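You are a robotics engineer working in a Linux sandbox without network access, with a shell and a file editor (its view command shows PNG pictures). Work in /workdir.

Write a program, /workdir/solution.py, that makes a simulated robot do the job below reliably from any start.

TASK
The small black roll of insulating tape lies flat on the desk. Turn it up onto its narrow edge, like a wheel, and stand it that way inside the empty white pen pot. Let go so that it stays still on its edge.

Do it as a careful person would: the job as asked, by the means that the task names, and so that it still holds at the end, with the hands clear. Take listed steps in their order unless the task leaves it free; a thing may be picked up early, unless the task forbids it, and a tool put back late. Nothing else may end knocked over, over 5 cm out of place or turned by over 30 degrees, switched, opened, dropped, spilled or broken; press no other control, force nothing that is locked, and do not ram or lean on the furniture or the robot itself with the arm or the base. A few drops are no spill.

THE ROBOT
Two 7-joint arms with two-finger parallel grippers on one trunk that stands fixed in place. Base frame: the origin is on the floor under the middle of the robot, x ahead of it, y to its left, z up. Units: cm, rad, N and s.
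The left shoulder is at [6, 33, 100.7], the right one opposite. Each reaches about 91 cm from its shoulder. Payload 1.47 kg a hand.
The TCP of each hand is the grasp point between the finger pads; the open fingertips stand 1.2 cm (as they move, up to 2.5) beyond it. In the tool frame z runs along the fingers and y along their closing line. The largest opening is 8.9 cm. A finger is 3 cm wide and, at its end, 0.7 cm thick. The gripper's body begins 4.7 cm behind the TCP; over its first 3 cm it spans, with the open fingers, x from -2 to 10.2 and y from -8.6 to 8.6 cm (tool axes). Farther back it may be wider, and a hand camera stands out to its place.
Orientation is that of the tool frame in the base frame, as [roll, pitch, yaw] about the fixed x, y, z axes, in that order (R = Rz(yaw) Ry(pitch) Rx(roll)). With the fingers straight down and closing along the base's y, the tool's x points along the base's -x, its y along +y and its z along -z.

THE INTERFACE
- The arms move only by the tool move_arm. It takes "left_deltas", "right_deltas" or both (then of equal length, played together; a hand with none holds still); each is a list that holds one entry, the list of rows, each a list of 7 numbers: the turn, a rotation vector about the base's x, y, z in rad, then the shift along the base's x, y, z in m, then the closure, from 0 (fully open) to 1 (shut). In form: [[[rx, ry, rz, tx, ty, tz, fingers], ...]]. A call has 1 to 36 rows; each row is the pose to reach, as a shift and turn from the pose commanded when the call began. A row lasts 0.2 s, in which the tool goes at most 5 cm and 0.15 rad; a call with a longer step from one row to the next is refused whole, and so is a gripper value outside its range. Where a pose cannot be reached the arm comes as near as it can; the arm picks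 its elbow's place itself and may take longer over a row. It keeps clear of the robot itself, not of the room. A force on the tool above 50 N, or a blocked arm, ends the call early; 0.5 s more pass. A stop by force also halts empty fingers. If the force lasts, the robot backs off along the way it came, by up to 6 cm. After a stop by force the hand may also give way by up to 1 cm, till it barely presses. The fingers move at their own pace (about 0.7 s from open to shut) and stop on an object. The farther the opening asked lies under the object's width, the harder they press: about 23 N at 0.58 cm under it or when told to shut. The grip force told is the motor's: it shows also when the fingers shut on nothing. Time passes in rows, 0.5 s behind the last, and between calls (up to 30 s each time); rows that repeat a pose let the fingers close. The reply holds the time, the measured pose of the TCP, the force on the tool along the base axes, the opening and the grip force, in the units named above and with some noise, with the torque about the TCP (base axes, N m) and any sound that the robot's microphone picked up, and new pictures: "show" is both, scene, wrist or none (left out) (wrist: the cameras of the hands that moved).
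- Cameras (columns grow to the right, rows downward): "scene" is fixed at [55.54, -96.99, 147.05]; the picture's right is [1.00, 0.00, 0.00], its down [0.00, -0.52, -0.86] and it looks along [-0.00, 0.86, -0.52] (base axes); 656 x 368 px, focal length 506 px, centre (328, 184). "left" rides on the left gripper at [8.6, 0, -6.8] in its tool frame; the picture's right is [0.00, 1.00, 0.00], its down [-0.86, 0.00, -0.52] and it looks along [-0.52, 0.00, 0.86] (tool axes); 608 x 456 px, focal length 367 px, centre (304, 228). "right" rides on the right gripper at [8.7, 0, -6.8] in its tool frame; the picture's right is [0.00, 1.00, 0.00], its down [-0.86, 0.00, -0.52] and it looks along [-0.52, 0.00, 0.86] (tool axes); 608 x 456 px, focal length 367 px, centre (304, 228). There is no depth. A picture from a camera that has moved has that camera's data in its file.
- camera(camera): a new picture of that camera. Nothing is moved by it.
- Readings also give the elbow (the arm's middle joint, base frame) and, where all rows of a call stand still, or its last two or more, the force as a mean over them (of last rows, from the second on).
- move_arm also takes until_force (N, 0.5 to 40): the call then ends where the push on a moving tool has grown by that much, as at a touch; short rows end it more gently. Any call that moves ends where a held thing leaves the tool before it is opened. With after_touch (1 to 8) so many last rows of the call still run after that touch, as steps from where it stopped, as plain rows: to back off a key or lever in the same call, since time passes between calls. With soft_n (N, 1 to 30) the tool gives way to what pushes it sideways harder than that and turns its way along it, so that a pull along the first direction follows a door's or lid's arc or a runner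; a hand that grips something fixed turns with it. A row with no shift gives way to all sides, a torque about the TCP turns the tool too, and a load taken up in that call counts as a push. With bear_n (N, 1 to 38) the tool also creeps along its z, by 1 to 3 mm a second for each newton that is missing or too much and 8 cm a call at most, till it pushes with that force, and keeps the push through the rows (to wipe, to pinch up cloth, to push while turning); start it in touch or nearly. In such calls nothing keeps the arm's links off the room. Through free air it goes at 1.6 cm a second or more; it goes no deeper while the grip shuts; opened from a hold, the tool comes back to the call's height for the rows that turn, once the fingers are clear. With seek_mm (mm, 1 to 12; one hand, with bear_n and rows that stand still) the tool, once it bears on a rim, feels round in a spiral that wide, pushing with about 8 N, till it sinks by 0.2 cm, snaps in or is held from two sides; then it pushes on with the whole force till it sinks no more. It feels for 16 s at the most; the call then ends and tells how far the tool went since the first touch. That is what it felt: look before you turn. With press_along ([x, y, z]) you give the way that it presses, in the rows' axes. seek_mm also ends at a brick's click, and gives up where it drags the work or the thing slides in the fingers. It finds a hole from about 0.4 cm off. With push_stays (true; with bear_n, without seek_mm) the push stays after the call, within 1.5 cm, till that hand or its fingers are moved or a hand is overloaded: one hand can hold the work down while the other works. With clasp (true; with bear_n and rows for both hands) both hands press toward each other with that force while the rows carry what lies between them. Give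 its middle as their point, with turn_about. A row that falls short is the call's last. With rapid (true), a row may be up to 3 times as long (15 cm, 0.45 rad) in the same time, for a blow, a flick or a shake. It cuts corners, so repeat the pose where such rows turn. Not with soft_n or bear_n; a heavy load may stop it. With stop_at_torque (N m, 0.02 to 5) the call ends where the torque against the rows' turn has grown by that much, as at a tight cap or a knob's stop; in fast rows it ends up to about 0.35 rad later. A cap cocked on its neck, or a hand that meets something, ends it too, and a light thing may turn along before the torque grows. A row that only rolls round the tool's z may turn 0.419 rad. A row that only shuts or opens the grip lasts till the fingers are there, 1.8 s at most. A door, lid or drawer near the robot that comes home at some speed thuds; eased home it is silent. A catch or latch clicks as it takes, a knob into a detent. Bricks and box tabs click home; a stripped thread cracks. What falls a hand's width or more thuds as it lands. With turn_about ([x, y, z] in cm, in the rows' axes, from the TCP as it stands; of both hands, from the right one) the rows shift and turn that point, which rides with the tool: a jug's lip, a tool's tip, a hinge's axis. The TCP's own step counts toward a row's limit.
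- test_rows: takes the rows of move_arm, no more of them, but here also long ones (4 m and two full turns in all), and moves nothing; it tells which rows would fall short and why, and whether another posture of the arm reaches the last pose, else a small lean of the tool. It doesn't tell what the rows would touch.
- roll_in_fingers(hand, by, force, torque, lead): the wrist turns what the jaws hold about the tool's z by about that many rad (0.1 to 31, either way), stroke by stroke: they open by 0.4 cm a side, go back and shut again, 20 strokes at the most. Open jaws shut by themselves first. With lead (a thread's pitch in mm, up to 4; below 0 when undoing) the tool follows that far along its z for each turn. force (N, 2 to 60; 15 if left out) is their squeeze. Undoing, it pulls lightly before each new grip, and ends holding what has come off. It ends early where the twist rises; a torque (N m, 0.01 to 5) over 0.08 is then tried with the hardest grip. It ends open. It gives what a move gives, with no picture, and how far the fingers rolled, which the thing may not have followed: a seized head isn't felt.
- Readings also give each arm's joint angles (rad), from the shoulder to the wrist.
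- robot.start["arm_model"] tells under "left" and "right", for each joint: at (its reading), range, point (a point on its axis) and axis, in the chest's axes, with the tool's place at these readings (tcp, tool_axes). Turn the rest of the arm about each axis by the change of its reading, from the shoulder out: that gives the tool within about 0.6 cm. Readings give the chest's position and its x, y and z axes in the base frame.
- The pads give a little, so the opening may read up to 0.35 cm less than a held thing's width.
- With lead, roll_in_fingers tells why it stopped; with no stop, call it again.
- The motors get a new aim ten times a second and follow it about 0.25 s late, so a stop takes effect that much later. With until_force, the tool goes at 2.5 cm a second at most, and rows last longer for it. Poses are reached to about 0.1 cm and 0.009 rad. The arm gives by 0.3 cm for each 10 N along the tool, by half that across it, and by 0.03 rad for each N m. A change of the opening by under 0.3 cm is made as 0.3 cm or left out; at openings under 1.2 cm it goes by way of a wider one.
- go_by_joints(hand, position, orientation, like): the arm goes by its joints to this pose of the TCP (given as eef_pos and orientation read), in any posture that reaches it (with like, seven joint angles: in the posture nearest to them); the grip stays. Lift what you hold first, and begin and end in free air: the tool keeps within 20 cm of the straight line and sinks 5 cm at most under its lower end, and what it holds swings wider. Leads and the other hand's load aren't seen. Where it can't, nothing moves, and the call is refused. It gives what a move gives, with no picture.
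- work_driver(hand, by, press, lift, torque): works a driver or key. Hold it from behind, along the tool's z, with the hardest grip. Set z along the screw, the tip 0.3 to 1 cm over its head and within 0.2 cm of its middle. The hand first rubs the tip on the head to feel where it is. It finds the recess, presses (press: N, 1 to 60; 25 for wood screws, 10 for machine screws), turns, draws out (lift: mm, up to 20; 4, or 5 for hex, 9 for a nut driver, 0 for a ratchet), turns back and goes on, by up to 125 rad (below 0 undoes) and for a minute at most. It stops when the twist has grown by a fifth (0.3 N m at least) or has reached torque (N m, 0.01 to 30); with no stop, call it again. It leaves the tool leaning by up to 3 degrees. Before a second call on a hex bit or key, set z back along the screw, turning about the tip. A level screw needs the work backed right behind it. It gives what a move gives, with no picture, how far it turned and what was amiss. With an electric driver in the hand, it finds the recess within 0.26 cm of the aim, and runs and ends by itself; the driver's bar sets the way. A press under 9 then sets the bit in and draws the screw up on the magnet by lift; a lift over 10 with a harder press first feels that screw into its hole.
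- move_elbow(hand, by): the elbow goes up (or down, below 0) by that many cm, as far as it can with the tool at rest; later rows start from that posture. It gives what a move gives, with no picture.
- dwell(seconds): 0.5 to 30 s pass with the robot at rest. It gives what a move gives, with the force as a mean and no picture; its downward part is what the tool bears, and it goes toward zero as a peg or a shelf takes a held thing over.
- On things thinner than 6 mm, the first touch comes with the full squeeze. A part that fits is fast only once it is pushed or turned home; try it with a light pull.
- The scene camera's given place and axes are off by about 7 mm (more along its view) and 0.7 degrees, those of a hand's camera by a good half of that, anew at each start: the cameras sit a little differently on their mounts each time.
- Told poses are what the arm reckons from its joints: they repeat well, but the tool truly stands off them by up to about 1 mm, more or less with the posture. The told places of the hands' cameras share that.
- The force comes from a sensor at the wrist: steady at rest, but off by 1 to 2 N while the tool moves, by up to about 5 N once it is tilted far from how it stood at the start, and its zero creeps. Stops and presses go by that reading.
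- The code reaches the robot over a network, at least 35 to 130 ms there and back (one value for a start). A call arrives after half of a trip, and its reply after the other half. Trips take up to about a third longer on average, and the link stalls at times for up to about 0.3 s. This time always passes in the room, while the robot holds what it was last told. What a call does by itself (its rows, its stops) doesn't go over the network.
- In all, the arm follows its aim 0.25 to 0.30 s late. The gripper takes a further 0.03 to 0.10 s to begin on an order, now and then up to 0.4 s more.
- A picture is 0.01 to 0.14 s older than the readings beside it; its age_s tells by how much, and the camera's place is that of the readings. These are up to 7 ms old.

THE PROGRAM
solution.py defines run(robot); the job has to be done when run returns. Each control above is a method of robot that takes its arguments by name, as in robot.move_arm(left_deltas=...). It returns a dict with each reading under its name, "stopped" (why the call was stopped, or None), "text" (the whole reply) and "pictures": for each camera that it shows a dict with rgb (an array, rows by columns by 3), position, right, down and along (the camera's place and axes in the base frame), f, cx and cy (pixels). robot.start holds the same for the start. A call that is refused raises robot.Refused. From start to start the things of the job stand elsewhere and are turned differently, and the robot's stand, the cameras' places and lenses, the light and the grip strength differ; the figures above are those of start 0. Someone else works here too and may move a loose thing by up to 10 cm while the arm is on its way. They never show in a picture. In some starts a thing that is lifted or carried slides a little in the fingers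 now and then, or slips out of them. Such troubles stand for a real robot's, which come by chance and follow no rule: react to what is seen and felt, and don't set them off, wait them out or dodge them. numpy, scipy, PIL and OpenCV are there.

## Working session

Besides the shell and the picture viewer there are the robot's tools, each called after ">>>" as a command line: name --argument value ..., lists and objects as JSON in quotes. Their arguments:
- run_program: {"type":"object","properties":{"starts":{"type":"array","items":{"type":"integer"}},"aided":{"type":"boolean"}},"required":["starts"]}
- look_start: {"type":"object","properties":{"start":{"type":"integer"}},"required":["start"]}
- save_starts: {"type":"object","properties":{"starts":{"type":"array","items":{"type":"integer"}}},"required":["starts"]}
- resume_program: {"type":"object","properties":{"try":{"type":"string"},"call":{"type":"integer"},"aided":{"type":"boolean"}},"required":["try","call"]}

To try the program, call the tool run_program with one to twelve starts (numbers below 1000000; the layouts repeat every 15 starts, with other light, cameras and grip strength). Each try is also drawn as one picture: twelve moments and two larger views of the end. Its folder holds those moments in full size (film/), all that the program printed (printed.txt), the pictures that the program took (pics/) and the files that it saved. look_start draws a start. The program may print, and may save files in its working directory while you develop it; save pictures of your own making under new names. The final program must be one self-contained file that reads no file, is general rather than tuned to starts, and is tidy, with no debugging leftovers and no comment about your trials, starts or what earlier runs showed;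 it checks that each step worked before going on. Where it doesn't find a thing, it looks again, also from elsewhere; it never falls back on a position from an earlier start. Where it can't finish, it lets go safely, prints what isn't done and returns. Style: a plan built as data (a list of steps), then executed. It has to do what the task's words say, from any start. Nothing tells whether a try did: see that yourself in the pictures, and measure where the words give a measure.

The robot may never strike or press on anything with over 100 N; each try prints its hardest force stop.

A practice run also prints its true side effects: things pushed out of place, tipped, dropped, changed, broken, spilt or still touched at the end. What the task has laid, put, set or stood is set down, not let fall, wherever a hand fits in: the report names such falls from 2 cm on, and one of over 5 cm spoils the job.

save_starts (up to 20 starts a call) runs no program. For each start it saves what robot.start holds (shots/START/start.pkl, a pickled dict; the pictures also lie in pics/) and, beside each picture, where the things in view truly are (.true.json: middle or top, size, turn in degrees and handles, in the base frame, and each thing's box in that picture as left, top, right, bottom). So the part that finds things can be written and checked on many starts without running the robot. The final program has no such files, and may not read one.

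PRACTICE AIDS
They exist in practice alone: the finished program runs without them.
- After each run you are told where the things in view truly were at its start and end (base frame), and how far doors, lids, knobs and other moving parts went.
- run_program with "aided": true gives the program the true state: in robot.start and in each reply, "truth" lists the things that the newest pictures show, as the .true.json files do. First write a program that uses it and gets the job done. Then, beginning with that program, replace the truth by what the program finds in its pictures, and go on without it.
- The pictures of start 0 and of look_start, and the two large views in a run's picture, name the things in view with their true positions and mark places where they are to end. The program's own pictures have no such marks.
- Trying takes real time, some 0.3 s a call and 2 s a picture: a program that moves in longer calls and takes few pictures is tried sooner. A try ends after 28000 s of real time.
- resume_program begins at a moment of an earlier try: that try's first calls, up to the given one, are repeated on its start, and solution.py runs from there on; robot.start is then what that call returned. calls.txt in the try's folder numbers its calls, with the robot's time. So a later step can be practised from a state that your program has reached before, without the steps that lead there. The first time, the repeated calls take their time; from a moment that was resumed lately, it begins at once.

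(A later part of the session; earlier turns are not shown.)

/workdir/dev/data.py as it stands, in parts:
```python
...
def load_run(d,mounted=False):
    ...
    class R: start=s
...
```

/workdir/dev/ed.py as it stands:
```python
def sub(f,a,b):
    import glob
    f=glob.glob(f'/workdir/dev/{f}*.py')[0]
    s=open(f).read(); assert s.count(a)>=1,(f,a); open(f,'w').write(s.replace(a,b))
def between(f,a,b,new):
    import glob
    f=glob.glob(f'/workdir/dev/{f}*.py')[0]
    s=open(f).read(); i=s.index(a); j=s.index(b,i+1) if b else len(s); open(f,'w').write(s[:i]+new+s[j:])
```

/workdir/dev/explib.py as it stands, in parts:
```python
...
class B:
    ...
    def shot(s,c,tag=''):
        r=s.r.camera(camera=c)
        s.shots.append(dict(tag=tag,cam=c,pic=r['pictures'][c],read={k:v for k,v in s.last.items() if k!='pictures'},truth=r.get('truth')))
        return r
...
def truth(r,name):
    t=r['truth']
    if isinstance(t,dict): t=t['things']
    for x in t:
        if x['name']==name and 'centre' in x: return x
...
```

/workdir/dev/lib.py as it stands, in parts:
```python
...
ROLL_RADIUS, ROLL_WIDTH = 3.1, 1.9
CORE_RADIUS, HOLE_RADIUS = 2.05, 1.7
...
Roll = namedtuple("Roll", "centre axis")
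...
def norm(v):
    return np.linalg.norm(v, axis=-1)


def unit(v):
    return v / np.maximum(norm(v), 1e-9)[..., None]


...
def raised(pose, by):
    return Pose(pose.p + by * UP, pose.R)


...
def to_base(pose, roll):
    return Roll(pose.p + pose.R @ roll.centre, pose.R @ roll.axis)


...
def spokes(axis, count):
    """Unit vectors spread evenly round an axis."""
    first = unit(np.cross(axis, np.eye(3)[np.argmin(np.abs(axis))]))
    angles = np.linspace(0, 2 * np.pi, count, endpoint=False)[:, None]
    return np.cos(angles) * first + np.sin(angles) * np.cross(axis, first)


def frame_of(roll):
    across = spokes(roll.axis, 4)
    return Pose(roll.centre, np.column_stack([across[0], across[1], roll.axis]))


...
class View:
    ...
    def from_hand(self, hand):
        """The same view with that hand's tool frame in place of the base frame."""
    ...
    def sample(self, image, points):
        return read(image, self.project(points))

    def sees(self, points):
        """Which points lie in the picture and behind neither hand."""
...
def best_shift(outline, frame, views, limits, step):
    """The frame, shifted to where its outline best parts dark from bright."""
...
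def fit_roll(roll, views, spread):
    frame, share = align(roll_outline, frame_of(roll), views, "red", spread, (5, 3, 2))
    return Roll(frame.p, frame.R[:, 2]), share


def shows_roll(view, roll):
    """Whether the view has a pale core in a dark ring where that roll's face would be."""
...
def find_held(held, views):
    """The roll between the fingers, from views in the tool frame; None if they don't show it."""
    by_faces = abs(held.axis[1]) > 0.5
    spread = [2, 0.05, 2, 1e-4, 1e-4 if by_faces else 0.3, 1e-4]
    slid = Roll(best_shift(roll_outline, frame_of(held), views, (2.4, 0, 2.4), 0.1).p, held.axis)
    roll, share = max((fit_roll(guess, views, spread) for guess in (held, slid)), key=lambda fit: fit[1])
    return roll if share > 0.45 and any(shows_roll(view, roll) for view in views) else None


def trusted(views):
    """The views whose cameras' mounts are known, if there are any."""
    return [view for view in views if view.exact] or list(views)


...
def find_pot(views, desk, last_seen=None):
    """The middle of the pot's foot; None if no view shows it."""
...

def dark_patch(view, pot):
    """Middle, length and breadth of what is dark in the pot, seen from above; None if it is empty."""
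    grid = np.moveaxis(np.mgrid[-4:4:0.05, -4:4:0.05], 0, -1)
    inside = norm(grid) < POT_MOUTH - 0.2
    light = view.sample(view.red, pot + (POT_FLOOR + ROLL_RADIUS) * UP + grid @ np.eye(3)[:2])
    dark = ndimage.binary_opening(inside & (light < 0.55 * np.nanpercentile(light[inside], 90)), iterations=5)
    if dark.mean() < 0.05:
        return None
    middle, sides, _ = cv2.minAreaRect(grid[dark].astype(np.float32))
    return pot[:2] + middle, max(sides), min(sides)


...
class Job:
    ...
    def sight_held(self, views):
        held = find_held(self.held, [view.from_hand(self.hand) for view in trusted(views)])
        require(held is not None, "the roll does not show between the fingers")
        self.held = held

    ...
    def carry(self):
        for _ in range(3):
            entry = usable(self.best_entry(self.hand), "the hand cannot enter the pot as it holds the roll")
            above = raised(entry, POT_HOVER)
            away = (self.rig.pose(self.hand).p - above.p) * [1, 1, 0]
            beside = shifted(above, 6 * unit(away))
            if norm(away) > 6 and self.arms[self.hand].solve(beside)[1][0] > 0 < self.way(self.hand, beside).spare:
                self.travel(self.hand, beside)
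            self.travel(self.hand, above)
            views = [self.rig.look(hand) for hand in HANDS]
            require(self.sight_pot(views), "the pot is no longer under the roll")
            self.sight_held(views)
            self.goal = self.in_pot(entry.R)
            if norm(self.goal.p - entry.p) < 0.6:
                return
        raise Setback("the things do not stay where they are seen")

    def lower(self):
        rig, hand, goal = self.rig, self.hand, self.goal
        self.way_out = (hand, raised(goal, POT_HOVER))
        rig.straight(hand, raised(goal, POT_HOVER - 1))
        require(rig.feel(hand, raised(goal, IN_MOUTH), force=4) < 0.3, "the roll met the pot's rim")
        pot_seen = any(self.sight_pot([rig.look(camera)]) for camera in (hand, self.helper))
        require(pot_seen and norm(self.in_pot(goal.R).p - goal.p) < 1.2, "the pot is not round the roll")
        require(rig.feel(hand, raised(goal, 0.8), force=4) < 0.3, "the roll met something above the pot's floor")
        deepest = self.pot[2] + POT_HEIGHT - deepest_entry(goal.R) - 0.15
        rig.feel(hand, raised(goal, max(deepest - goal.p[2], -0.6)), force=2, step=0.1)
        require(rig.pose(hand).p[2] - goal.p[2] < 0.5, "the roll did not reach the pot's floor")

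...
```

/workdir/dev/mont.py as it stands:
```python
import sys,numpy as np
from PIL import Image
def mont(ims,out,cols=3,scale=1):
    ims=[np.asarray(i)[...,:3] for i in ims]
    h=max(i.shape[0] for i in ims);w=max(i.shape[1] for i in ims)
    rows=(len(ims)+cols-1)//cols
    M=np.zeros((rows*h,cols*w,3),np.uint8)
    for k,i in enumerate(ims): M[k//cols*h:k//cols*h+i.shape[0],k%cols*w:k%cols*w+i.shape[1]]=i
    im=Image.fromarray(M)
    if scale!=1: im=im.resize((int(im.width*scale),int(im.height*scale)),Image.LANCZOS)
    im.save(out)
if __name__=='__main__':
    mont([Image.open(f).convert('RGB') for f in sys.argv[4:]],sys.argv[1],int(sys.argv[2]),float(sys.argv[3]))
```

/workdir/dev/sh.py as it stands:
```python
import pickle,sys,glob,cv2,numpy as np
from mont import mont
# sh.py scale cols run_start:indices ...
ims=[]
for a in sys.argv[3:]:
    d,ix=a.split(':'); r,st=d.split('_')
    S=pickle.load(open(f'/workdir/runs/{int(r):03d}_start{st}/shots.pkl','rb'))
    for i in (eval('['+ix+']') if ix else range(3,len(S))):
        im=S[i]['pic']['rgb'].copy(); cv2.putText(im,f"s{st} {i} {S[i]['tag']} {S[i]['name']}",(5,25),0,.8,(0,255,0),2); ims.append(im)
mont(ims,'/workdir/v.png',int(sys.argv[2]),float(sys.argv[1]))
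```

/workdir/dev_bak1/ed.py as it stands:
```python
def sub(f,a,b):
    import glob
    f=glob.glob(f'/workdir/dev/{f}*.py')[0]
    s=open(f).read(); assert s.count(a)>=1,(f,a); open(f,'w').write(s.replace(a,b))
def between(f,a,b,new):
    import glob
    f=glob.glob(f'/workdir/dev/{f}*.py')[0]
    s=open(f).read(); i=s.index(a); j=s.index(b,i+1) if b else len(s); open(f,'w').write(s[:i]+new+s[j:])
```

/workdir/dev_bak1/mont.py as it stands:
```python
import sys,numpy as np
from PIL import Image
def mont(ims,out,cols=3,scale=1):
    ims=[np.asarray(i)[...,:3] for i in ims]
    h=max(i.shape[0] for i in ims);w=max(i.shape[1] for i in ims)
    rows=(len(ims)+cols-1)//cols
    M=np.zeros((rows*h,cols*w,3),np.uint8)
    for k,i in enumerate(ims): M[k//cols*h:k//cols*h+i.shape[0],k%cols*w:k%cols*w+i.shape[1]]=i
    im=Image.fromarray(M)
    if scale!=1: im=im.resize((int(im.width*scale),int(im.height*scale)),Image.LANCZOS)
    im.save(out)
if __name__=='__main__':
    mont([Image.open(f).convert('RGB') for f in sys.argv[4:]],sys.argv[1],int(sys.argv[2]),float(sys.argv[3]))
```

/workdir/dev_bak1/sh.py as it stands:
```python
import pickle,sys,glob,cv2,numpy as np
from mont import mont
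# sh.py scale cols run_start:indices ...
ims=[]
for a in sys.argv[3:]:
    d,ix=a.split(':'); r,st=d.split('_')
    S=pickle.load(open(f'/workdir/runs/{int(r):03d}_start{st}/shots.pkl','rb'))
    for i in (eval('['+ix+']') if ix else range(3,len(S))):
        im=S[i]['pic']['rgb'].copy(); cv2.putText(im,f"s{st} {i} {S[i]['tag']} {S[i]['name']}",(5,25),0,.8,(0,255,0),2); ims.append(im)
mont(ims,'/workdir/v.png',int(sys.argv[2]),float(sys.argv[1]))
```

View /workdir/v.png

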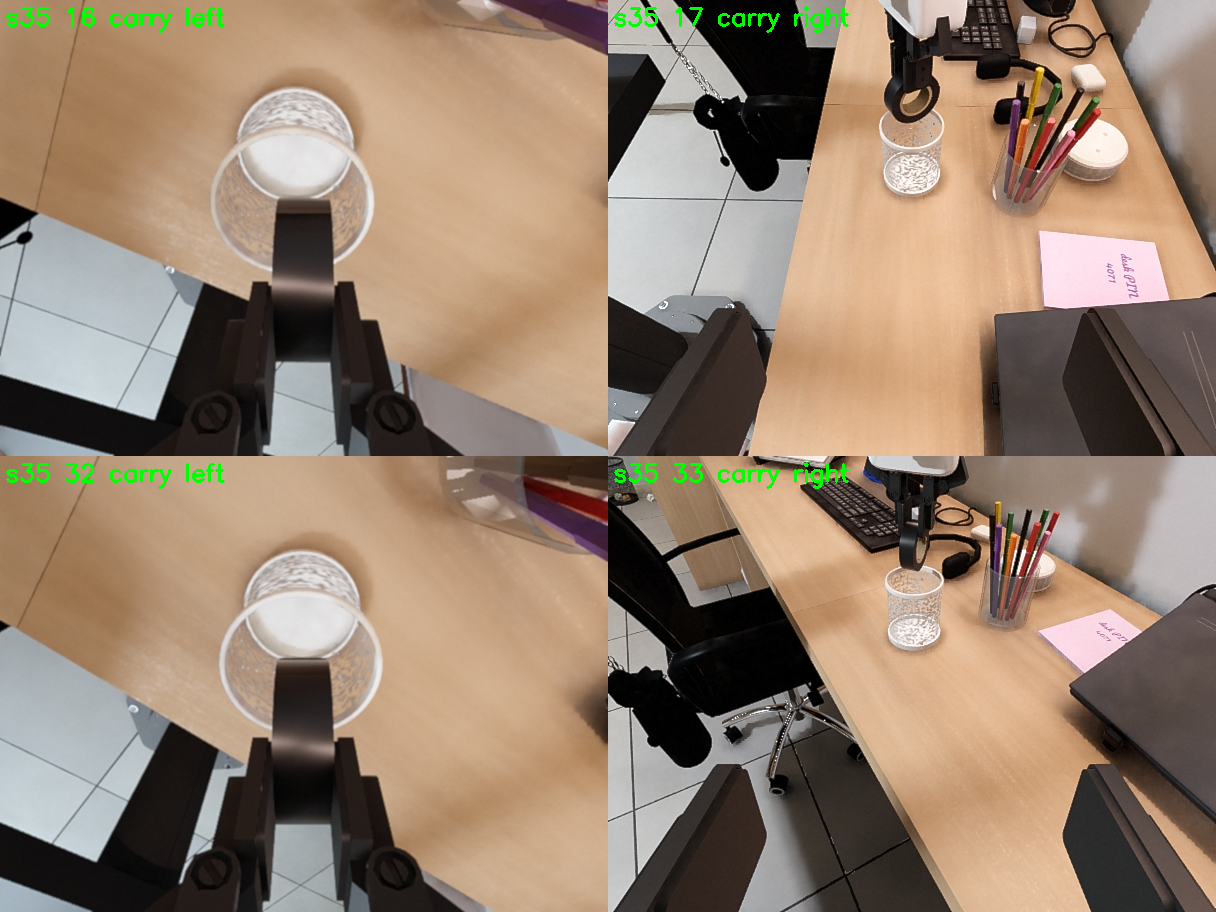

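```bash
cd /workdir/dev && cat > t15.py <<'E'
from data import *
import sys,collections
rows=[]
for d in sorted(sum([glob.glob(f'../runs/{int(r):03d}_*') for r in sys.argv[1:]],[])):
    V=load_run(d,True)
    for v in V:
        if 'held' not in v.shot: continue
        hand,held,ix=v.shot['held']; held=Roll(*held)
        views=[x.from_hand(hand) for x in trusted([V[i] for i in ix])]
        by_faces = abs(held.axis[1]) > 0.5
        spread = [2, 0.05, 2, 1e-4, 1e-4 if by_faces else 0.3, 1e-4]
        slid = Roll(best_shift(roll_outline, frame_of(held), views, (2.4, 0, 2.4), 0.1).p, held.axis)
        roll, share = max((fit_roll(guess, views, spread) for guess in (held, slid)), key=lambda fit: fit[1])
        out=[]
        for view in views:
            face, radial = roll.axis * np.sign(roll.axis @ (view.position - roll.centre)), spokes(roll.axis, 36)
            rings = [roll.centre + ROLL_WIDTH / 2 * face + radius * radial for radius in ((CORE_RADIUS + HOLE_RADIUS) / 2, CORE_RADIUS + 0.4, ROLL_RADIUS - 0.4)]
            core, inner, outer = (view.sample(view.red, ring) for ring in rings)
            seen = view.sees(rings[0]) & view.sees(rings[2])
            out.append((round(face@unit(view.position-roll.centre),2),round(seen.mean(),2),round(np.mean((core > 1.15 * np.maximum(inner, outer) + 10)[seen]),2) if seen.any() else None))
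        T=[V[i].truth['roll'] for i in ix if 'roll' in V[i].truth]
        pose=v.hands[hand][0]
        err=pose.R.T@(to_base(pose,roll).centre-T[0]) if T else None
        if v.tag=='carry' or not any(shows_roll(x,roll) for x in views) or share<.6: print(d[8:],v.idx,v.tag,round(share,2),np.array(out,float).round(2).tolist(),err)
E
python t15.py 14 16
```

```text
014_start15 41 carry 0.85 [[0.01, 0.64, 0.09], [0.71, 0.69, 1.0]] [-0.07 -0.02  0.13]
014_start16 45 carry 0.92 [[0.01, 0.67, 0.08], [0.85, 0.64, 1.0]] [-0.03 -0.11  0.03]
014_start17 16 carry 0.82 [[0.01, 0.67, 0.08], [0.75, 0.64, 1.0]] [ 0.05  0.02 -0.02]
014_start18 16 carry 0.94 [[0.66, 0.64, 1.0], [0.0, 0.67, 0.0]] [-0.13 -0.02  0.17]
014_start19 43 carry 0.86 [[0.01, 0.61, 0.09], [0.81, 0.64, 1.0]] [-0.08 -0.02 -0.22]
014_start21 36 carry 0.85 [[0.01, 0.67, 0.08], [0.82, 0.78, 1.0]] [ 0.08  0.07 -0.32]
014_start21 38 carry 0.83 [[0.01, 0.69, 0.08], [0.81, 0.78, 1.0]] [ 0.16  0.03 -0.33]
014_start22 16 carry 0.88 [[0.76, 0.81, 1.0], [0.0, 0.78, 0.0]] [-0.03  0.01  0.09]
014_start23 16 carry 0.81 [[0.02, 0.64, 0.13], [0.75, 0.69, 1.0]] [0.15 0.1  0.26]
014_start24 16 carry 0.91 [[0.0, 0.69, 0.0], [0.76, 0.75, 1.0]] [ 0.07 -0.    0.03]
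016_start25 16 carry 0.86 [[0.02, 0.67, 0.0], [0.74, 0.78, 1.0]] [ 0.07  0.02 -0.14]
016_start26 16 carry 0.85 [[0.03, 0.42, 0.0], [0.75, 0.64, 1.0]] [ 0.14 -0.09 -0.09]
016_start27 23 carry 0.94 [[0.0, 0.67, 0.04], [0.66, 0.64, 1.0]] [-0.19 -0.03  0.25]
016_start28 37 carry 0.82 [[0.02, 0.61, 0.09], [0.81, 0.69, 1.0]] [ 0.07  0.1  -0.13]
016_start29 16 carry 0.75 [[0.01, 0.5, 0.0], [0.74, 0.61, 1.0]] [ 0.21  0.14 -0.58]
016_start29 18 carry 0.76 [[0.02, 0.61, 0.0], [0.73, 0.61, 1.0]] [ 0.24  0.02 -0.41]
016_start30 16 carry 0.92 [[0.02, 0.53, 0.05], [0.62, 0.64, 1.0]] [-0.09 -0.05  0.19]
016_start31 25 carry 0.63 [[0.01, 0.67, 0.08], [0.84, 0.64, 1.0]] [0.03 0.03 0.04]
016_start32 67 carry 0.72 [[0.02, 0.64, 0.09], [0.73, 0.67, 1.0]] [0.01 0.   0.19]
016_start33 23 carry 0.76 [[0.67, 0.67, 1.0], [0.0, 0.69, 0.0]] [-0.07 -0.05 -0.35]
016_start33 25 carry 0.71 [[0.67, 0.67, 1.0], [0.0, 0.72, 0.0]] [-0.06 -0.06 -0.31]
016_start34 16 carry 0.75 [[0.03, 0.64, 0.09], [0.81, 0.67, 0.96]] [-0.07  0.01 -0.19]
016_start34 18 carry 0.92 [[0.03, 0.61, 0.09], [0.81, 0.64, 1.0]] [-0.12 -0.04 -0.23]
016_start35 16 carry 0.63 [[0.0, 0.64, 0.13], [0.68, 0.67, 1.0]] [-0.05  0.02  0.06]
016_start35 19 carry 0.68 [[0.0, 0.69, 0.08], [0.46, 0.61, 0.95]] [0.01 0.   0.05]
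016_start35 22 carry 0.59 [[0.0, 0.69, 0.12], [0.46, 0.61, 0.64]] [-0.03 -0.05  0.03]
016_start35 32 carry 0.9 [[0.0, 0.67, 0.12], [0.31, 0.61, 1.0]] [-0.01 -0.05  0.29]
016_start36 16 carry 0.89 [[0.01, 0.72, 0.0], [0.8, 0.78, 1.0]] [-0.11  0.01  0.01]
```

```bash
cd /workdir; grep -E "find_mount" runs/016_start35/moves.txt | cut -c1-220; echo; grep -c "find_mount ('None'" runs/01[346]*/moves.txt | grep -v ":0"; grep find_mount runs/016_start29/moves.txt; cd dev; python sh.py 0.66 3 16_35:3,4,6,8,9,15
```

```text
  * find_mount [3] left [ 0.02 -0.41 -0.32] [0.08 0.11 0.21] cpu 0.1
  * find_mount [4] right [0.1  0.02 0.87] [ 0.11 -0.1   0.02] cpu 0.1
  * find_mount [3, 5] left [-0.   -0.4  -0.33] [0.11 0.21 0.21] cpu 0.2
  * find_mount [4, 6] right [0.11 0.02 0.87] [ 0.15 -0.19  0.04] cpu 0.2
  * find_mount [3, 5, 7] left [-0.02 -0.39 -0.33] [0.16 0.28 0.19] cpu 0.3
  * find_mount [4, 6, 8] right [0.1  0.01 0.86] [ 0.07 -0.14  0.02] cpu 0.3
  * find_mount [4, 6, 8, 9] right [ 0.09 -0.01  0.85] [-0.01 -0.07  0.02] cpu 0.4
  * find_mount [4, 6, 8, 9, 15] right [ 0.09 -0.01  0.85] [ 0.01 -0.09  0.02] cpu 0.5
  * find_mount [6, 8, 9, 15, 18] right [0.09 0.   0.84] [ 0.06 -0.11  0.02] cpu 0.5
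  * find_mount [8, 9, 15, 18, 21] right [0.1  0.01 0.85] [ 0.05 -0.13  0.03] cpu 0.5
  * find_mount [3, 5, 7, 24] left [-0.01 -0.38 -0.33] [0.23 0.25 0.19] cpu 0.4
  * find_mount [9, 15, 18, 21, 25] right [0.1  0.02 0.87] [ 0.11 -0.14  0.06] cpu 0.5
  * find_mount [3, 5, 7, 24, 26] left [-0.01 -0.37 -0.33] [0.27 0.24 0.19] cpu 0.5
  * find_mount [15, 18, 21, 25, 27] right [0.1  0.04 0.87] [ 0.21 -0.14  0.04] cpu 0.5
  * find_mount [18, 21, 25, 27, 28] right [0.1  0.04 0.87] [ 0.21 -0.14  0.03] cpu 0.5
  * find_mount [5, 7, 24, 26, 29] left [-0.01 -0.39 -0.32] [0.13 0.23 0.19] cpu 0.4
  * find_mount [7, 24, 26, 29, 30] left [ 0.02 -0.41 -0.32] [0.05 0.11 0.22] cpu 0.5
  * find_mount [21, 25, 27, 28, 31] right [0.11 0.04 0.86] [ 0.26 -0.17  0.04] cpu 0.5

  * find_mount [3] left [ 0.29 -0.02  0.34] [0.04 0.14 0.15] cpu 0.1
  * find_mount [4] right [ 0.3   0.15 -0.42] [-0.05  0.14  0.23] cpu 0.1
  * find_mount [3, 5] left [ 0.28 -0.02  0.34] [0.04 0.18 0.13] cpu 0.2
  * find_mount [4, 6] right [ 0.3   0.15 -0.41] [-0.05  0.14  0.22] cpu 0.2
  * find_mount [3, 5, 7] left [ 0.27 -0.01  0.34] [0.08 0.24 0.12] cpu 0.3
  * find_mount [4, 6, 8] right [ 0.29  0.13 -0.4 ] [-0.14  0.15  0.22] cpu 0.3
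  * find_mount [4, 6, 8, 9] right [ 0.29  0.12 -0.4 ] [-0.2   0.18  0.21] cpu 0.4
  * find_mount [4, 6, 8, 9, 15] right [ 0.28  0.11 -0.4 ] [-0.24  0.21  0.2 ] cpu 0.5
```

View /workdir/v.png

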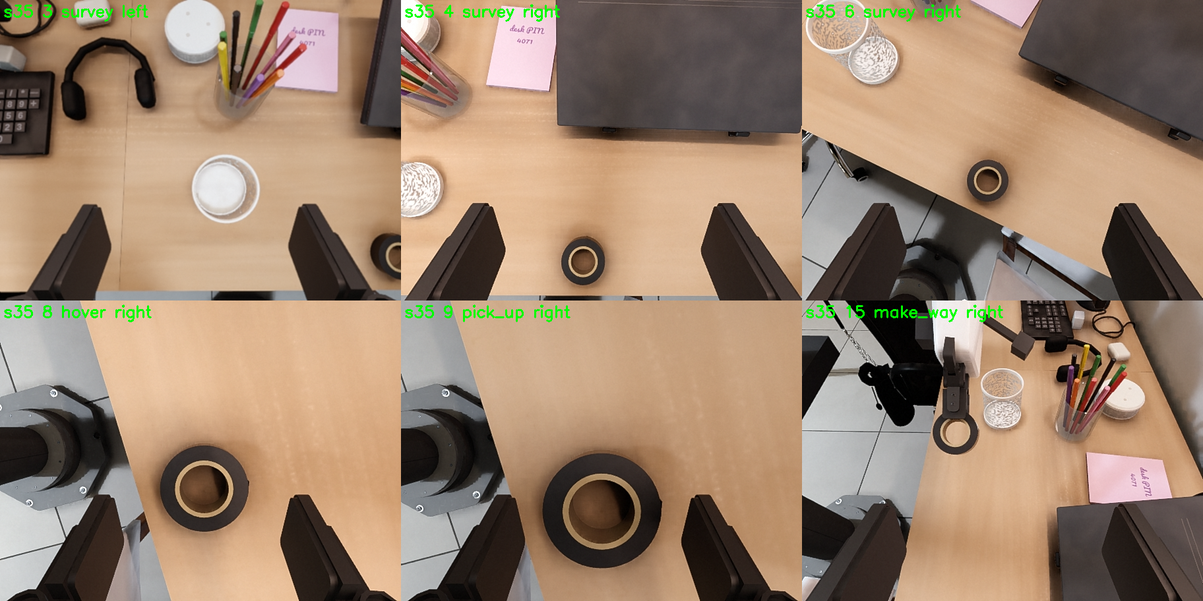

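```bash
cd /workdir/dev && cat > t16.py <<'E'
from data import *
import sys,collections
A=[];B=[]
for d in sorted(sum([glob.glob(f'../runs/{int(r):03d}_*') for r in sys.argv[1:]],[])):
    V=load_run(d,True)
    for v in V:
        if 'held' not in v.shot or v.tag!='carry': continue
        hand,held,ix=v.shot['held']; held=Roll(*held)
        vs=[V[i] for i in ix]
        T=[x.truth['roll'] for x in vs if 'roll' in x.truth]
        pose=v.hands[hand][0]
        er=lambda r: pose.R.T@(to_base(pose,r).centre-T[0]) if r is not None else np.full(3,np.nan)
        a=find_held(held,[x.from_hand(hand) for x in vs])
        pot0=[x.truth['pot'] for x in vs if 'pot' in x.truth][0]
        pot=find_pot(vs,75.97,pot0+[.1,.1,-.03])
        ws=[]
        for x in vs:
            s=find_pot([x],75.97,pot); x=copy(x)
            if s is not None: x.position=x.position+pot-s
            ws.append(x.from_hand(hand))
        b=find_held(held,ws)
        print(d[8:],v.idx,'prior',er(held),'old',er(a),'new',er(b),'pot',pot-pot0)
        A.append(er(a));B.append(er(b))
print(np.sqrt(np.nanmean(np.square(A),0)),np.sqrt(np.nanmean(np.square(B),0)))
E
python t16.py 13 14 16
```

```text
013_start12 16 prior [-0.03 -0.07  0.11] old [-0.05 -0.11 -0.02] new [-0.07 -0.11  0.08] pot [-0.    0.09 -0.04]
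013_start13 22 prior [ 0.03 -0.02 -0.13] old [-0.03  0.07 -0.13] new [-0.04  0.07  0.05] pot [-0.06 -0.07 -0.01]
013_start14 23 prior [ 0.14 -0.06  0.03] old [ 0.17 -0.02 -0.16] new [ 0.28 -0.06  0.06] pot [ 0.14 -0.06 -0.05]
013_start3 16 prior [-0.05  0.05 -0.01] old [-0.1   0.04  0.06] new [-0.06  0.04  0.06] pot [0.01 0.01 0.01]
014_start15 41 prior [-0.16 -0.13 -0.09] old [-0.07 -0.02  0.13] new [-0.07 -0.02  0.11] pot [-0.02 -0.05 -0.11]
014_start16 45 prior [-0.01 -0.21  0.11] old [-0.03 -0.11  0.03] new [ 0.13 -0.12  0.03] pot [0.07 0.01 0.08]
014_start17 16 prior [ 0.05 -0.02 -0.  ] old [ 0.05  0.02 -0.02] new [-0.01  0.    0.07] pot [-0.02 -0.08 -0.01]
014_start18 16 prior [-0.08  0.04  0.07] old [-0.13 -0.02  0.17] new [-0.07 -0.03  0.05] pot [-0.1  -0.04  0.  ]
014_start19 43 prior [ 0.02 -0.04  0.01] old [-0.08 -0.02 -0.22] new [-0.01 -0.04  0.08] pot [-0.05  0.02 -0.03]
014_start21 36 prior [ 0.15  0.1  -0.02] old [ 0.08  0.07 -0.32] new [-0.01  0.06  0.03] pot [-0.01 -0.09 -0.02]
014_start21 38 prior [ 0.17  0.05 -0.35] old [ 0.16  0.03 -0.33] new [0.06 0.02 0.04] pot [-0.03 -0.07 -0.04]
014_start22 16 prior [-0.03  0.03  0.07] old [-0.03  0.01  0.09] new [-0.1   0.03  0.14] pot [ 0.02 -0.02 -0.04]
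014_start23 16 prior [0.03 0.12 0.09] old [0.15 0.1  0.26] new [0.04 0.11 0.04] pot [-0.01 -0.09 -0.05]
014_start24 16 prior [-0.01 -0.01  0.03] old [ 0.07 -0.    0.03] new [ 0.07 -0.02  0.22] pot [ 0.1  -0.08 -0.06]
016_start25 16 prior [ 0.02  0.05 -0.01] old [ 0.07  0.02 -0.14] new [-0.01  0.04  0.05] pot [-0.   -0.07 -0.06]
016_start26 16 prior [ 0.11 -0.04  0.02] old [ 0.14 -0.09 -0.09] new [ 0.02 -0.04  0.05] pot [-0.04  0.02 -0.05]
016_start27 23 prior [-0.11 -0.02  0.01] old [-0.19 -0.03  0.25] new [-0.12 -0.03  0.11] pot [-0.07  0.02 -0.09]
016_start28 37 prior [0.11 0.15 0.03] old [ 0.07  0.1  -0.13] new [-0.06  0.07 -0.07] pot [-0.06 -0.02 -0.  ]
016_start29 16 prior [ 0.22  0.2  -0.12] old [ 0.21  0.14 -0.58] new [ 0.02  0.05 -0.13] pot [-0.01 -0.03  0.  ]
016_start29 18 prior [ 0.24  0.1  -0.49] old [ 0.24  0.02 -0.41] new [ 0.05 -0.   -0.02] pot [-0.01 -0.02 -0.02]
016_start30 16 prior [ 0.01 -0.08  0.04] old [-0.09 -0.05  0.19] new [-0.01 -0.05  0.07] pot [ 0.04 -0.04 -0.05]
016_start31 25 prior [ 0.04 -0.01 -0.01] old [0.03 0.03 0.04] new [0.03 0.02 0.09] pot [-0.05 -0.02 -0.03]
016_start32 67 prior [-0.01 -0.05  0.03] old [0.01 0.   0.19] new [ 0.03  0.02 -0.04] pot [ 0.03 -0.08  0.04]
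016_start33 23 prior [-0.1  -0.04 -0.75] old [-0.07 -0.05 -0.35] new [-0.11 -0.01  0.06] pot [-0.06 -0.02  0.  ]
016_start33 25 prior [-0.06 -0.05 -0.31] old [-0.06 -0.06 -0.31] new [-0.1  -0.01  0.1 ] pot [-0.06 -0.02  0.02]
016_start34 16 prior [-0.05  0.01 -0.09] old [-0.07  0.01 -0.19] new [-0.13 -0.01 -0.02] pot [-0.14  0.07 -0.  ]
016_start34 18 prior [-0.06 -0.04 -0.1 ] old [-0.12 -0.04 -0.23] new [-0.11 -0.06  0.06] pot [-0.13  0.06 -0.01]
016_start35 16 prior [ 0.06 -0.05 -0.02] old [-0.05  0.02  0.06] new [-0.01  0.03  0.02] pot [-0.04 -0.03 -0.07]
016_start35 19 prior [ 0.09 -0.08 -0.02] old [0.01 0.   0.05] new [0.01 0.01 0.03] pot [-0.06 -0.05 -0.07]
016_start35 22 prior [ 0.06 -0.13 -0.03] old [nan nan nan] new [-0.   -0.03  0.01] pot [-0.05 -0.03 -0.06]
016_start35 32 prior [ 0.08 -0.06  0.08] old [-0.01 -0.05  0.29] new [ 0.03 -0.04  0.05] pot [-0.02 -0.03 -0.05]
016_start36 16 prior [ 0.07 -0.07 -0.23] old [-0.11  0.01  0.01] new [-0.09  0.04  0.05] pot [-0.09 -0.1  -0.04]
[0.11 0.06 0.22] [0.08 0.05 0.08]
```

```bash
cd /workdir/dev && python - <<'E'
from ed import *
sub('p2','''    return roll if share > 0.45 and any(shows_roll(view, roll) for view in views) else None''','''    return roll if share > (0.45 if any(shows_roll(view, roll) for view in views) else 0.7) else None''')
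sub('p2','''def dark_patch(view, pot):''','''def lined_up(view, pot):
    """The view, shifted so that it shows the pot where that is known to stand."""
    seen, view = find_pot([view], pot[2], pot), copy(view)
    if seen is not None and norm(seen - pot) < 1.5:
        view.position = view.position + pot - seen
    return view


def dark_patch(view, pot):''')
sub('p6','''            self.sight_held(views)
            self.goal''','''            self.sight_held([lined_up(view, self.pot) for view in views])
            self.goal''')
sub('p6','''raised(goal, 0.8), force=4) < 0.3''','''raised(goal, 1.0), force=4) < 0.3''')
sub('p6','''goal.p[2] < 0.5, "the roll did not''','''goal.p[2] < 0.7, "the roll did not''')
E
cd ..; n=$(grep -n "no clear way" runs/016_start32/moves.txt | cut -d: -f1); sed -n "$((n-42)),$((n+14))p" runs/016_start32/moves.txt | cut -c1-210 | grep -v find_mount
```

```text
  * find_way spare 7.9 top 104.0 cpu 0.0
    survey l t 258.7 [ 59.02  29.24 103.96] err [ 0.02 -0.01 -0.03] 0.002 w 8.9 F [0.4, -0.3, 0.0] q [-0.3, -0.1, 0.2, 2.1, 0.8, 0.8, -1.2] el 130 [68.6 -1.5 76.9] 0 
    survey l t 260.8 [ 62.46  34.92 103.96] err [-0.04  0.01 -0.01] 0.006 w 8.9 F [0.4, -0.5, -0.2] q [-0.4, 0.1, 0.1, 2.0, 1.1, 1.1, -1.9] el 129 [68.6 -1.5 76.9] 0 
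  * find_roll [36, 37, 38, 39] [68.65 -1.65 76.94] [-0.  0.  1.] ERR [ 0.05 -0.15  0.04] cpu 0.8
  * find_pot [36, 37, 38, 39] [58.75 -0.47 76.  ] ERR [ 0.05 -0.17 -0.  ] cpu 0.8
STEP slide the roll into the open if it is hemmed in right
  * choose_entry 9.6 [58.75 -0.47 83.82] head 20 lean 0 cpu 0.1
  * choose_diameter_grasp 2.5 [68.83 -0.98 78.68] head -105 lean 48 cpu 0.3
STEP choose the hands right
  * choose_entry 9.6 [58.75 -0.47 83.82] head 20 lean 0 cpu 0.1
  * choose_diameter_grasp 2.5 [68.83 -0.98 78.68] head -105 lean 48 cpu 0.3
  * choose_entry 9.6 [58.75 -0.47 83.82] head -20 lean 0 cpu 0.1
  * choose_diameter_grasp 3.4 [68.71 -1.74 78.46] head 125 lean 10 cpu 0.3
  * choose_watch_post 12.6 [ 58.04  24.56 102.1 ] head -88 lean 59 cpu 0.2
  * find_way spare 7.9 top 104.0 cpu 0.0
    assign_hands l t 267.8 [ 58.08  24.46 102.13] err [ 0.04 -0.1   0.03] 0.008 w 8.9 F [0.1, -0.3, -0.2] q [-0.3, 0.3, 0.1, 1.8, 1.0, 1.5, -2.1] el 128 [68.6 -1.5 76.9] 0 
STEP hover over the roll right
    hover r t 269.2 [ 62.54 -25.09 103.95] err [ 0.    0.01 -0.01] 0.0 w 7.36 F [0.5, 0.8, -0.2] q [0.8, 0.0, -0.9, 2.1, 1.2, 0.9, -1.8] el 130 [68.6 -1.5 76.9] 0 
  * find_way spare 0.9 top 104.0 cpu 0.0
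    hover r t 272.5 [66.72 -9.26 91.39] err [ 0.01  0.05 -0.07] 0.009 w 7.36 F [0.2, 0.3, -0.2] q [0.7, 0.8, -0.7, 1.3, 1.0, 1.3, -2.1] el 119 [68.6 -1.5 76.9] 0 
    hover r t 275.8 [68.69 -1.72 85.47] err [-0.02  0.02  0.01] 0.007 w 7.36 F [0.5, 0.4, 0.2] q [0.6, 1.1, -0.4, 0.7, 0.5, 1.4, -1.9] el 110 [68.6 -1.5 76.9] 0 
  * find_pot [40] [58.64 -0.42 76.05] ERR [-0.06 -0.12  0.05] cpu 0.0
  * find_roll [41] [68.7  -1.57 76.84] [-0. -0.  1.] ERR [ 0.1  -0.07 -0.06] cpu 0.0
STEP pick the roll up right
    pick_up r t 279.4 [68.77 -1.7  80.82] err [ 0.01 -0.04 -0.04] 0.002 w 7.36 F [0.2, 0.5, -0.1] q [0.6, 1.1, -0.4, 0.8, 0.5, 1.3, -1.9] el 109 [68.6 -1.5 76.9] 0 
  * find_roll [42] [68.67 -1.57 76.87] [-0.  0.  1.] ERR [ 0.07 -0.07 -0.03] cpu 0.1
    pick_up r t 281.6 [68.72 -1.65 80.37] err [-0.01  0.   -0.02] 0.005 w 7.36 F [0.2, 0.5, -0.1] q [0.6, 1.1, -0.4, 0.8, 0.5, 1.3, -1.9] el 109 [68.6 -1.5 76.9] 0 
    pick_up r t 283.7 [68.77 -1.63 78.46] err [0.04 0.02 0.07] 0.003 w 7.36 F [0.1, 0.0, -0.2] q [0.6, 1.1, -0.3, 0.8, 0.5, 1.3, -1.9] el 108 [68.6 -1.5 76.9] 0 
    pick_up r t 285.2 [68.77 -1.66 78.42] err [ 0.   -0.03 -0.04] 0.0 w 6.14 F [0.0, -0.1, 0.1] q [0.6, 1.1, -0.3, 0.8, 0.5, 1.3, -1.9] el 108 [68.6 -1.5 77. ] 0 
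    pick_up r t 287.8 [68.75 -1.64 85.38] err [-0.01  0.02  0.02] 0.003 w 6.14 F [-0.2, 0.4, -0.8] q [0.5, 1.1, -0.3, 0.7, 0.5, 1.4, -1.9] el 110 [68.6 -1.4 83.9] 0 
STEP tip the roll toward the other hand right
  * find_held [43] [-0.14 -0.    1.55]->[-0.17  0.    1.56] [ 0.17 -0.   -0.99]->[ 0.17  0.   -0.98] cpu 0.0
  * held ERR(tool) [-0.2  -0.01  0.05] tilt 0.1 0
  * find_pot [44] [58.63 -0.43 76.05] ERR [-0.07 -0.13  0.05] cpu 0.1
  * choose_entry 9.6 [58.63 -0.43 83.87] head -20 lean 0 cpu 0.1
  * choose_meeting 6.9 [63.3  14.18 85.27] head 110 lean 40 | 6.9 [61.72 18.52 86.13] head 20 lean 0 cpu 0.4
  * find_way spare -0.1 top 93.3 cpu 0.3
FAIL Setback('the right hand has no clear way')
  * choose_set_down 11.1 [ 62.91 -15.05  78.48] head 30 lean 10 cpu 0.0
  * choose_watch_post 12.4 [ 52.39  24.44 102.12] head -76 lean 60 cpu 0.2
  * find_way spare 12.6 top 102.1 cpu 0.0
    offer l t 293.0 [ 52.4   24.46 102.08] err [ 0.01  0.02 -0.04] 0.005 w 8.9 F [0.7, -0.1, -0.4] q [-0.3, -0.1, 0.1, 2.2, 1.1, 1.3, -2.1] el 130 [68.6 -1.4 83.9] 0 
  * find_way spare 1.2 top 89.5 cpu 0.2
    offer r t 295.7 [67.4  -4.61 89.45] err [-0.06 -0.02  0.05] 0.008 w 6.14 F [0.0, 0.5, -0.7] q [0.6, 0.9, -0.5, 1.1, 0.5, 1.3, -1.6] el 116 [67.3 -4.5 87.9] 2 
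    offer r t 298.4 [ 65.09 -10.27  89.37] err [ 0.07 -0.08 -0.07] 0.007 w 6.14 F [0.3, 0.5, -0.5] q [0.8, 0.6, -0.7, 1.5, 0.6, 1.1, -1.1] el 122 [ 65.1 -10.1  87.9] 2 
    offer r t 301.2 [ 62.9  -15.02  85.53] err [-0.01  0.03  0.05] 0.007 w 6.08 F [0.0, 0.8, -0.7] q [1.0, 0.6, -0.8, 1.8, 0.6, 0.8, -0.6] el 123 [ 63.  -14.8  84. ] 0 
    offer r t 308.5 [ 62.97 -15.06  78.49] err [ 0.06 -0.01  1.51] 0.005 w 6.08 F [0.5, 0.7, 0.3] q [0.7, 0.6, -0.4, 1.9, 0.5, 0.6, -0.5] el 122 [ 63.1 -14.9  77. ] 0 ["stopped in row 27 (right hand): the force
    offer r t 310.0 [ 62.97 -15.06  78.49] err [0. 0. 0.] 0.0 w 7.62 F [0.4, 0.5, 0.1] q [0.7, 0.6, -0.4, 1.9, 0.5, 0.6, -0.5] el 122 [ 63.1 -14.9  76.9] 0 
    offer r t 312.6 [ 62.89 -15.01  85.5 ] err [-0.02  0.04  0.02] 0.004 w 7.62 F [0.0, 0.4, -0.1] q [0.7, 0.5, -0.5, 1.8, 0.4, 0.7, -0.5] el 124 [ 63.1 -14.9  76.9] 0 
STEP find the roll and the pot right
  * find_way spare 14.3 top 103.9 cpu 0.1
  * find_way spare 3.5 top 103.9 cpu 0.0
```

```bash
cd /workdir; for s in 014_start15 014_start16 014_start19 014_start20 014_start21 016_start27 016_start31 016_start32 016_start33; do echo == $s; grep -E "held thing left|find_roll \[[0-9]+, [0-9]+, [0-9]+, " runs/$s/moves.txt | grep -v FAIL | sed -E 's/err .* w / w /; s/F \[.*el [0-9]+//' | cut -c1-260; done
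```

```text
== 014_start15
  * find_roll [3, 4, 5, 6] [ 64.94 -21.    76.8 ] [0. 0. 1.] ERR [-0.06 -0.1  -0.1 ] cpu 0.1
    pick_up r t 41.5 [ 64.76 -21.27  84.22]  w 0.0  [ 63.9 -20.3  76.9] 0 ['stopped in row 9 (right hand): the held thing left the tool; the commanded pose is now the measured one']
  * find_roll [10, 11, 12, 13] [ 63.87 -20.33  76.77] [-0. -0.  1.] ERR [-0.03 -0.03 -0.13] cpu 0.3
    hand_over l t 130.1 [65.07  2.9  88.73]  w 0.0  [64.3  7.3 76.9] 180 ['stopped in row 9 (left hand): the held thing left the tool; the commanded pose is now the measured one']
  * find_roll [21, 22, 23, 24] [64.28  7.22 76.68] [0. 0. 1.] ERR [-0.02 -0.08 -0.22] cpu 0.5
    pick_up r t 191.2 [64.04  7.01 85.14]  w 1.28  [65.5  8.1 76.9] 180 ['stopped in row 10 (right hand): the held thing left the tool; the commanded pose is now the measured one']
  * find_roll [28, 29, 30, 31] [65.44  7.97 76.75] [-0.  0.  1.] ERR [-0.06 -0.13 -0.15] cpu 0.7
== 014_start16
  * find_roll [3, 4, 5, 6] [ 62.7  -17.66  77.1 ] [-0. -0.  1.] ERR [0.1  0.04 0.2 ] cpu 0.1
  * find_roll [10, 11, 12, 13] [ 60.78 -27.05  77.07] [-0. -0.  1.] ERR [-0.02  0.05  0.17] cpu 0.4
    carry l t 127.4 [62.68  5.41 95.74]  w 0.0  [63.4  3.9 77.2] 5 ['heard: thud', 'stopped in row 9 (left hand): the held thing left the tool; the commanded pose is now the measured one']
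  * find_roll [23, 24, 25, 26] [63.45  3.79 77.07] [0. 0. 1.] ERR [ 0.15 -0.01  0.17] cpu 0.4
    offer r t 193.1 [63.12 -4.01 85.52]  w 0.0  [63.9  0.  76.9] 0 ['stopped in row 6 (right hand): the held thing left the tool; the commanded pose is now the measured one']
  * find_roll [32, 33, 34, 35] [63.98  0.08 77.05] [-0. -0.  1.] ERR [0.08 0.08 0.15] cpu 0.6
== 014_start19
  * find_roll [3, 4, 5, 6] [71.81 -6.26 77.13] [-0. -0.  1.] ERR [0.01 0.14 0.23] cpu 0.2
    offer r t 44.8 [62.99 -6.32 86.01]  w 0.0  [62.6 -1.1 76.9] 0 ['stopped in row 7 (right hand): the held thing left the tool; the commanded pose is now the measured one']
  * find_roll [12, 13, 14, 15] [62.6  -0.95 77.11] [-0. -0.  1.] ERR [0.   0.15 0.21] cpu 0.4
    hand_over l t 134.9 [62.99  1.74 87.85]  w 0.0  [63.1  2.5 77.4] 174 ['stopped in row 6 (left hand): the held thing left the tool; the commanded pose is now the measured one']
  * find_roll [23, 24, 25, 26] [63.19  2.56 76.82] [ 0. -0.  1.] ERR [ 0.09  0.06 -0.58] cpu 0.6
    pick_up r t 199.3 [63.08  2.17 84.19]  w 0.0  [63.8  2.4 76.9] 180 ['stopped in row 8 (right hand): the held thing left the tool; the commanded pose is now the measured one']
  * find_roll [30, 31, 32, 33] [63.78  2.49 77.12] [-0. -0.  1.] ERR [-0.02  0.09  0.22] cpu 0.5
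== 014_start20
  * find_roll [3, 4, 5, 6] [ 59.42 -11.51  76.98] [0. 0. 1.] ERR [ 0.22 -0.01  0.08] cpu 0.2
    carry l t 75.1 [69.34 15.05 98.36]  w 0.0  [69.  14.1 77.3] 180 ['stopped in row 7 (left hand): the held thing left the tool; the commanded pose is now the measured one']
== 014_start21
  * find_roll [3, 4, 5, 6] [82.9  -3.78 77.31] [-0. -0.  1.] ERR [0.1  0.02 0.41] cpu 0.2
  * find_roll [10, 11, 12, 13] [86.82 -8.11 77.41] [-0. -0.  1.] ERR [ 0.02 -0.01  0.51] cpu 0.5
  * find_roll [23, 24, 25, 26] [78.27 -0.14 77.05] [-0. -0.  1.] ERR [ 0.27 -0.04  0.15] cpu 1.2
== 016_start27
  * find_roll [3, 4, 5, 6] [ 64.07 -14.23  77.01] [-0. -0.  1.] ERR [-0.13 -0.03  0.11] cpu 0.1
    pick_up r t 40.5 [ 64.07 -14.58  85.68]  w 1.12  [ 64.3 -14.3  76.9] 0 ['stopped in row 10 (right hand): the held thing left the tool; the commanded pose is now the measured one']
  * find_roll [10, 11, 12, 13] [ 64.11 -14.36  76.97] [0. 0. 1.] ERR [-0.19 -0.06  0.07] cpu 0.5
== 016_start31
  * find_roll [3, 4, 5, 6] [ 62.74 -17.62  76.85] [ 0. -0.  1.] ERR [ 0.14  0.08 -0.05] cpu 0.2
    offer r t 43.3 [62.96 -6.67 88.87]  w 0.0  [62.5  0.9 76.9] 0 ['heard: thud', 'stopped in row 11 (right hand): the held thing left the tool; the commanded pose is now the measured one']
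  * find_roll [12, 13, 14, 15] [62.52  0.98 77.1 ] [-0. -0.  1.] ERR [0.02 0.08 0.2 ] cpu 0.4
== 016_start32
  * find_roll [3, 4, 5, 6] [ 61.65 -11.18  76.94] [ 0. -0.  1.] ERR [-0.05 -0.08  0.04] cpu 0.2
    offer r t 53.1 [63.29  5.28 92.35]  w 0.0  [ 63.1 -17.9  83.8] 0 ['stopped in row 18 (right hand): the held thing left the tool; the commanded pose is now the measured one']
  * find_roll [14, 15, 16, 17] [67.36 11.55 76.65] [-0.  0.  1.] ERR [ 4.26 29.45 -7.15] cpu 0.5
    offer r t 136.6 [63.08 -4.64 95.95]  w 3.36  [66.3 10.1 76.9] 180 ['heard: thud', 'stopped in row 6 (left hand): the held thing left the tool; the commanded pose is now the measured one']
  * find_roll [23, 24, 25, 26] [66.34 10.07 76.95] [-0.  0.  1.] ERR [ 0.04 -0.03  0.05] cpu 1.3
    carry r t 233.1 [67.55  1.43 93.3 ]  w 0.0  [68.6 -1.5 76.9] 0 ['heard: thud', 'stopped in row 6 (right hand): the held thing left the tool; the commanded pose is now the measured one']
  * find_roll [36, 37, 38, 39] [68.65 -1.65 76.94] [-0.  0.  1.] ERR [ 0.05 -0.15  0.04] cpu 0.8
  * find_roll [45, 46, 47, 48] [ 62.91 -14.91  76.93] [ 0. -0.  1.] ERR [-0.19 -0.01  0.03] cpu 1.2
    offer l t 377.8 [64.24 -8.52 90.52]  w 0.0  [ 63.2 -12.1  76.9] 0 ['heard: thud', 'stopped in row 8 (left hand): the held thing left the tool; the commanded pose is now the measured one']
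  * find_roll [54, 55, 56, 57] [ 63.15 -12.18  76.94] [-0. -0.  1.] ERR [-0.05 -0.08  0.04] cpu 0.6
== 016_start33
  * find_roll [3, 4, 5, 6] [79.37 -1.9  76.96] [-0.  0.  1.] ERR [-0.03 -0.    0.06] cpu 0.1
    pick_up l t 37.9 [79.03 -1.83 85.59]  w 2.48  [79.4 -2.1 76.9] 0 ['stopped in row 10 (left hand): the held thing left the tool; the commanded pose is now the measured one']
  * find_roll [10, 11, 12, 13] [79.33 -2.2  77.1 ] [-0.  0.  1.] ERR [-0.07 -0.1   0.2 ] cpu 0.4
```

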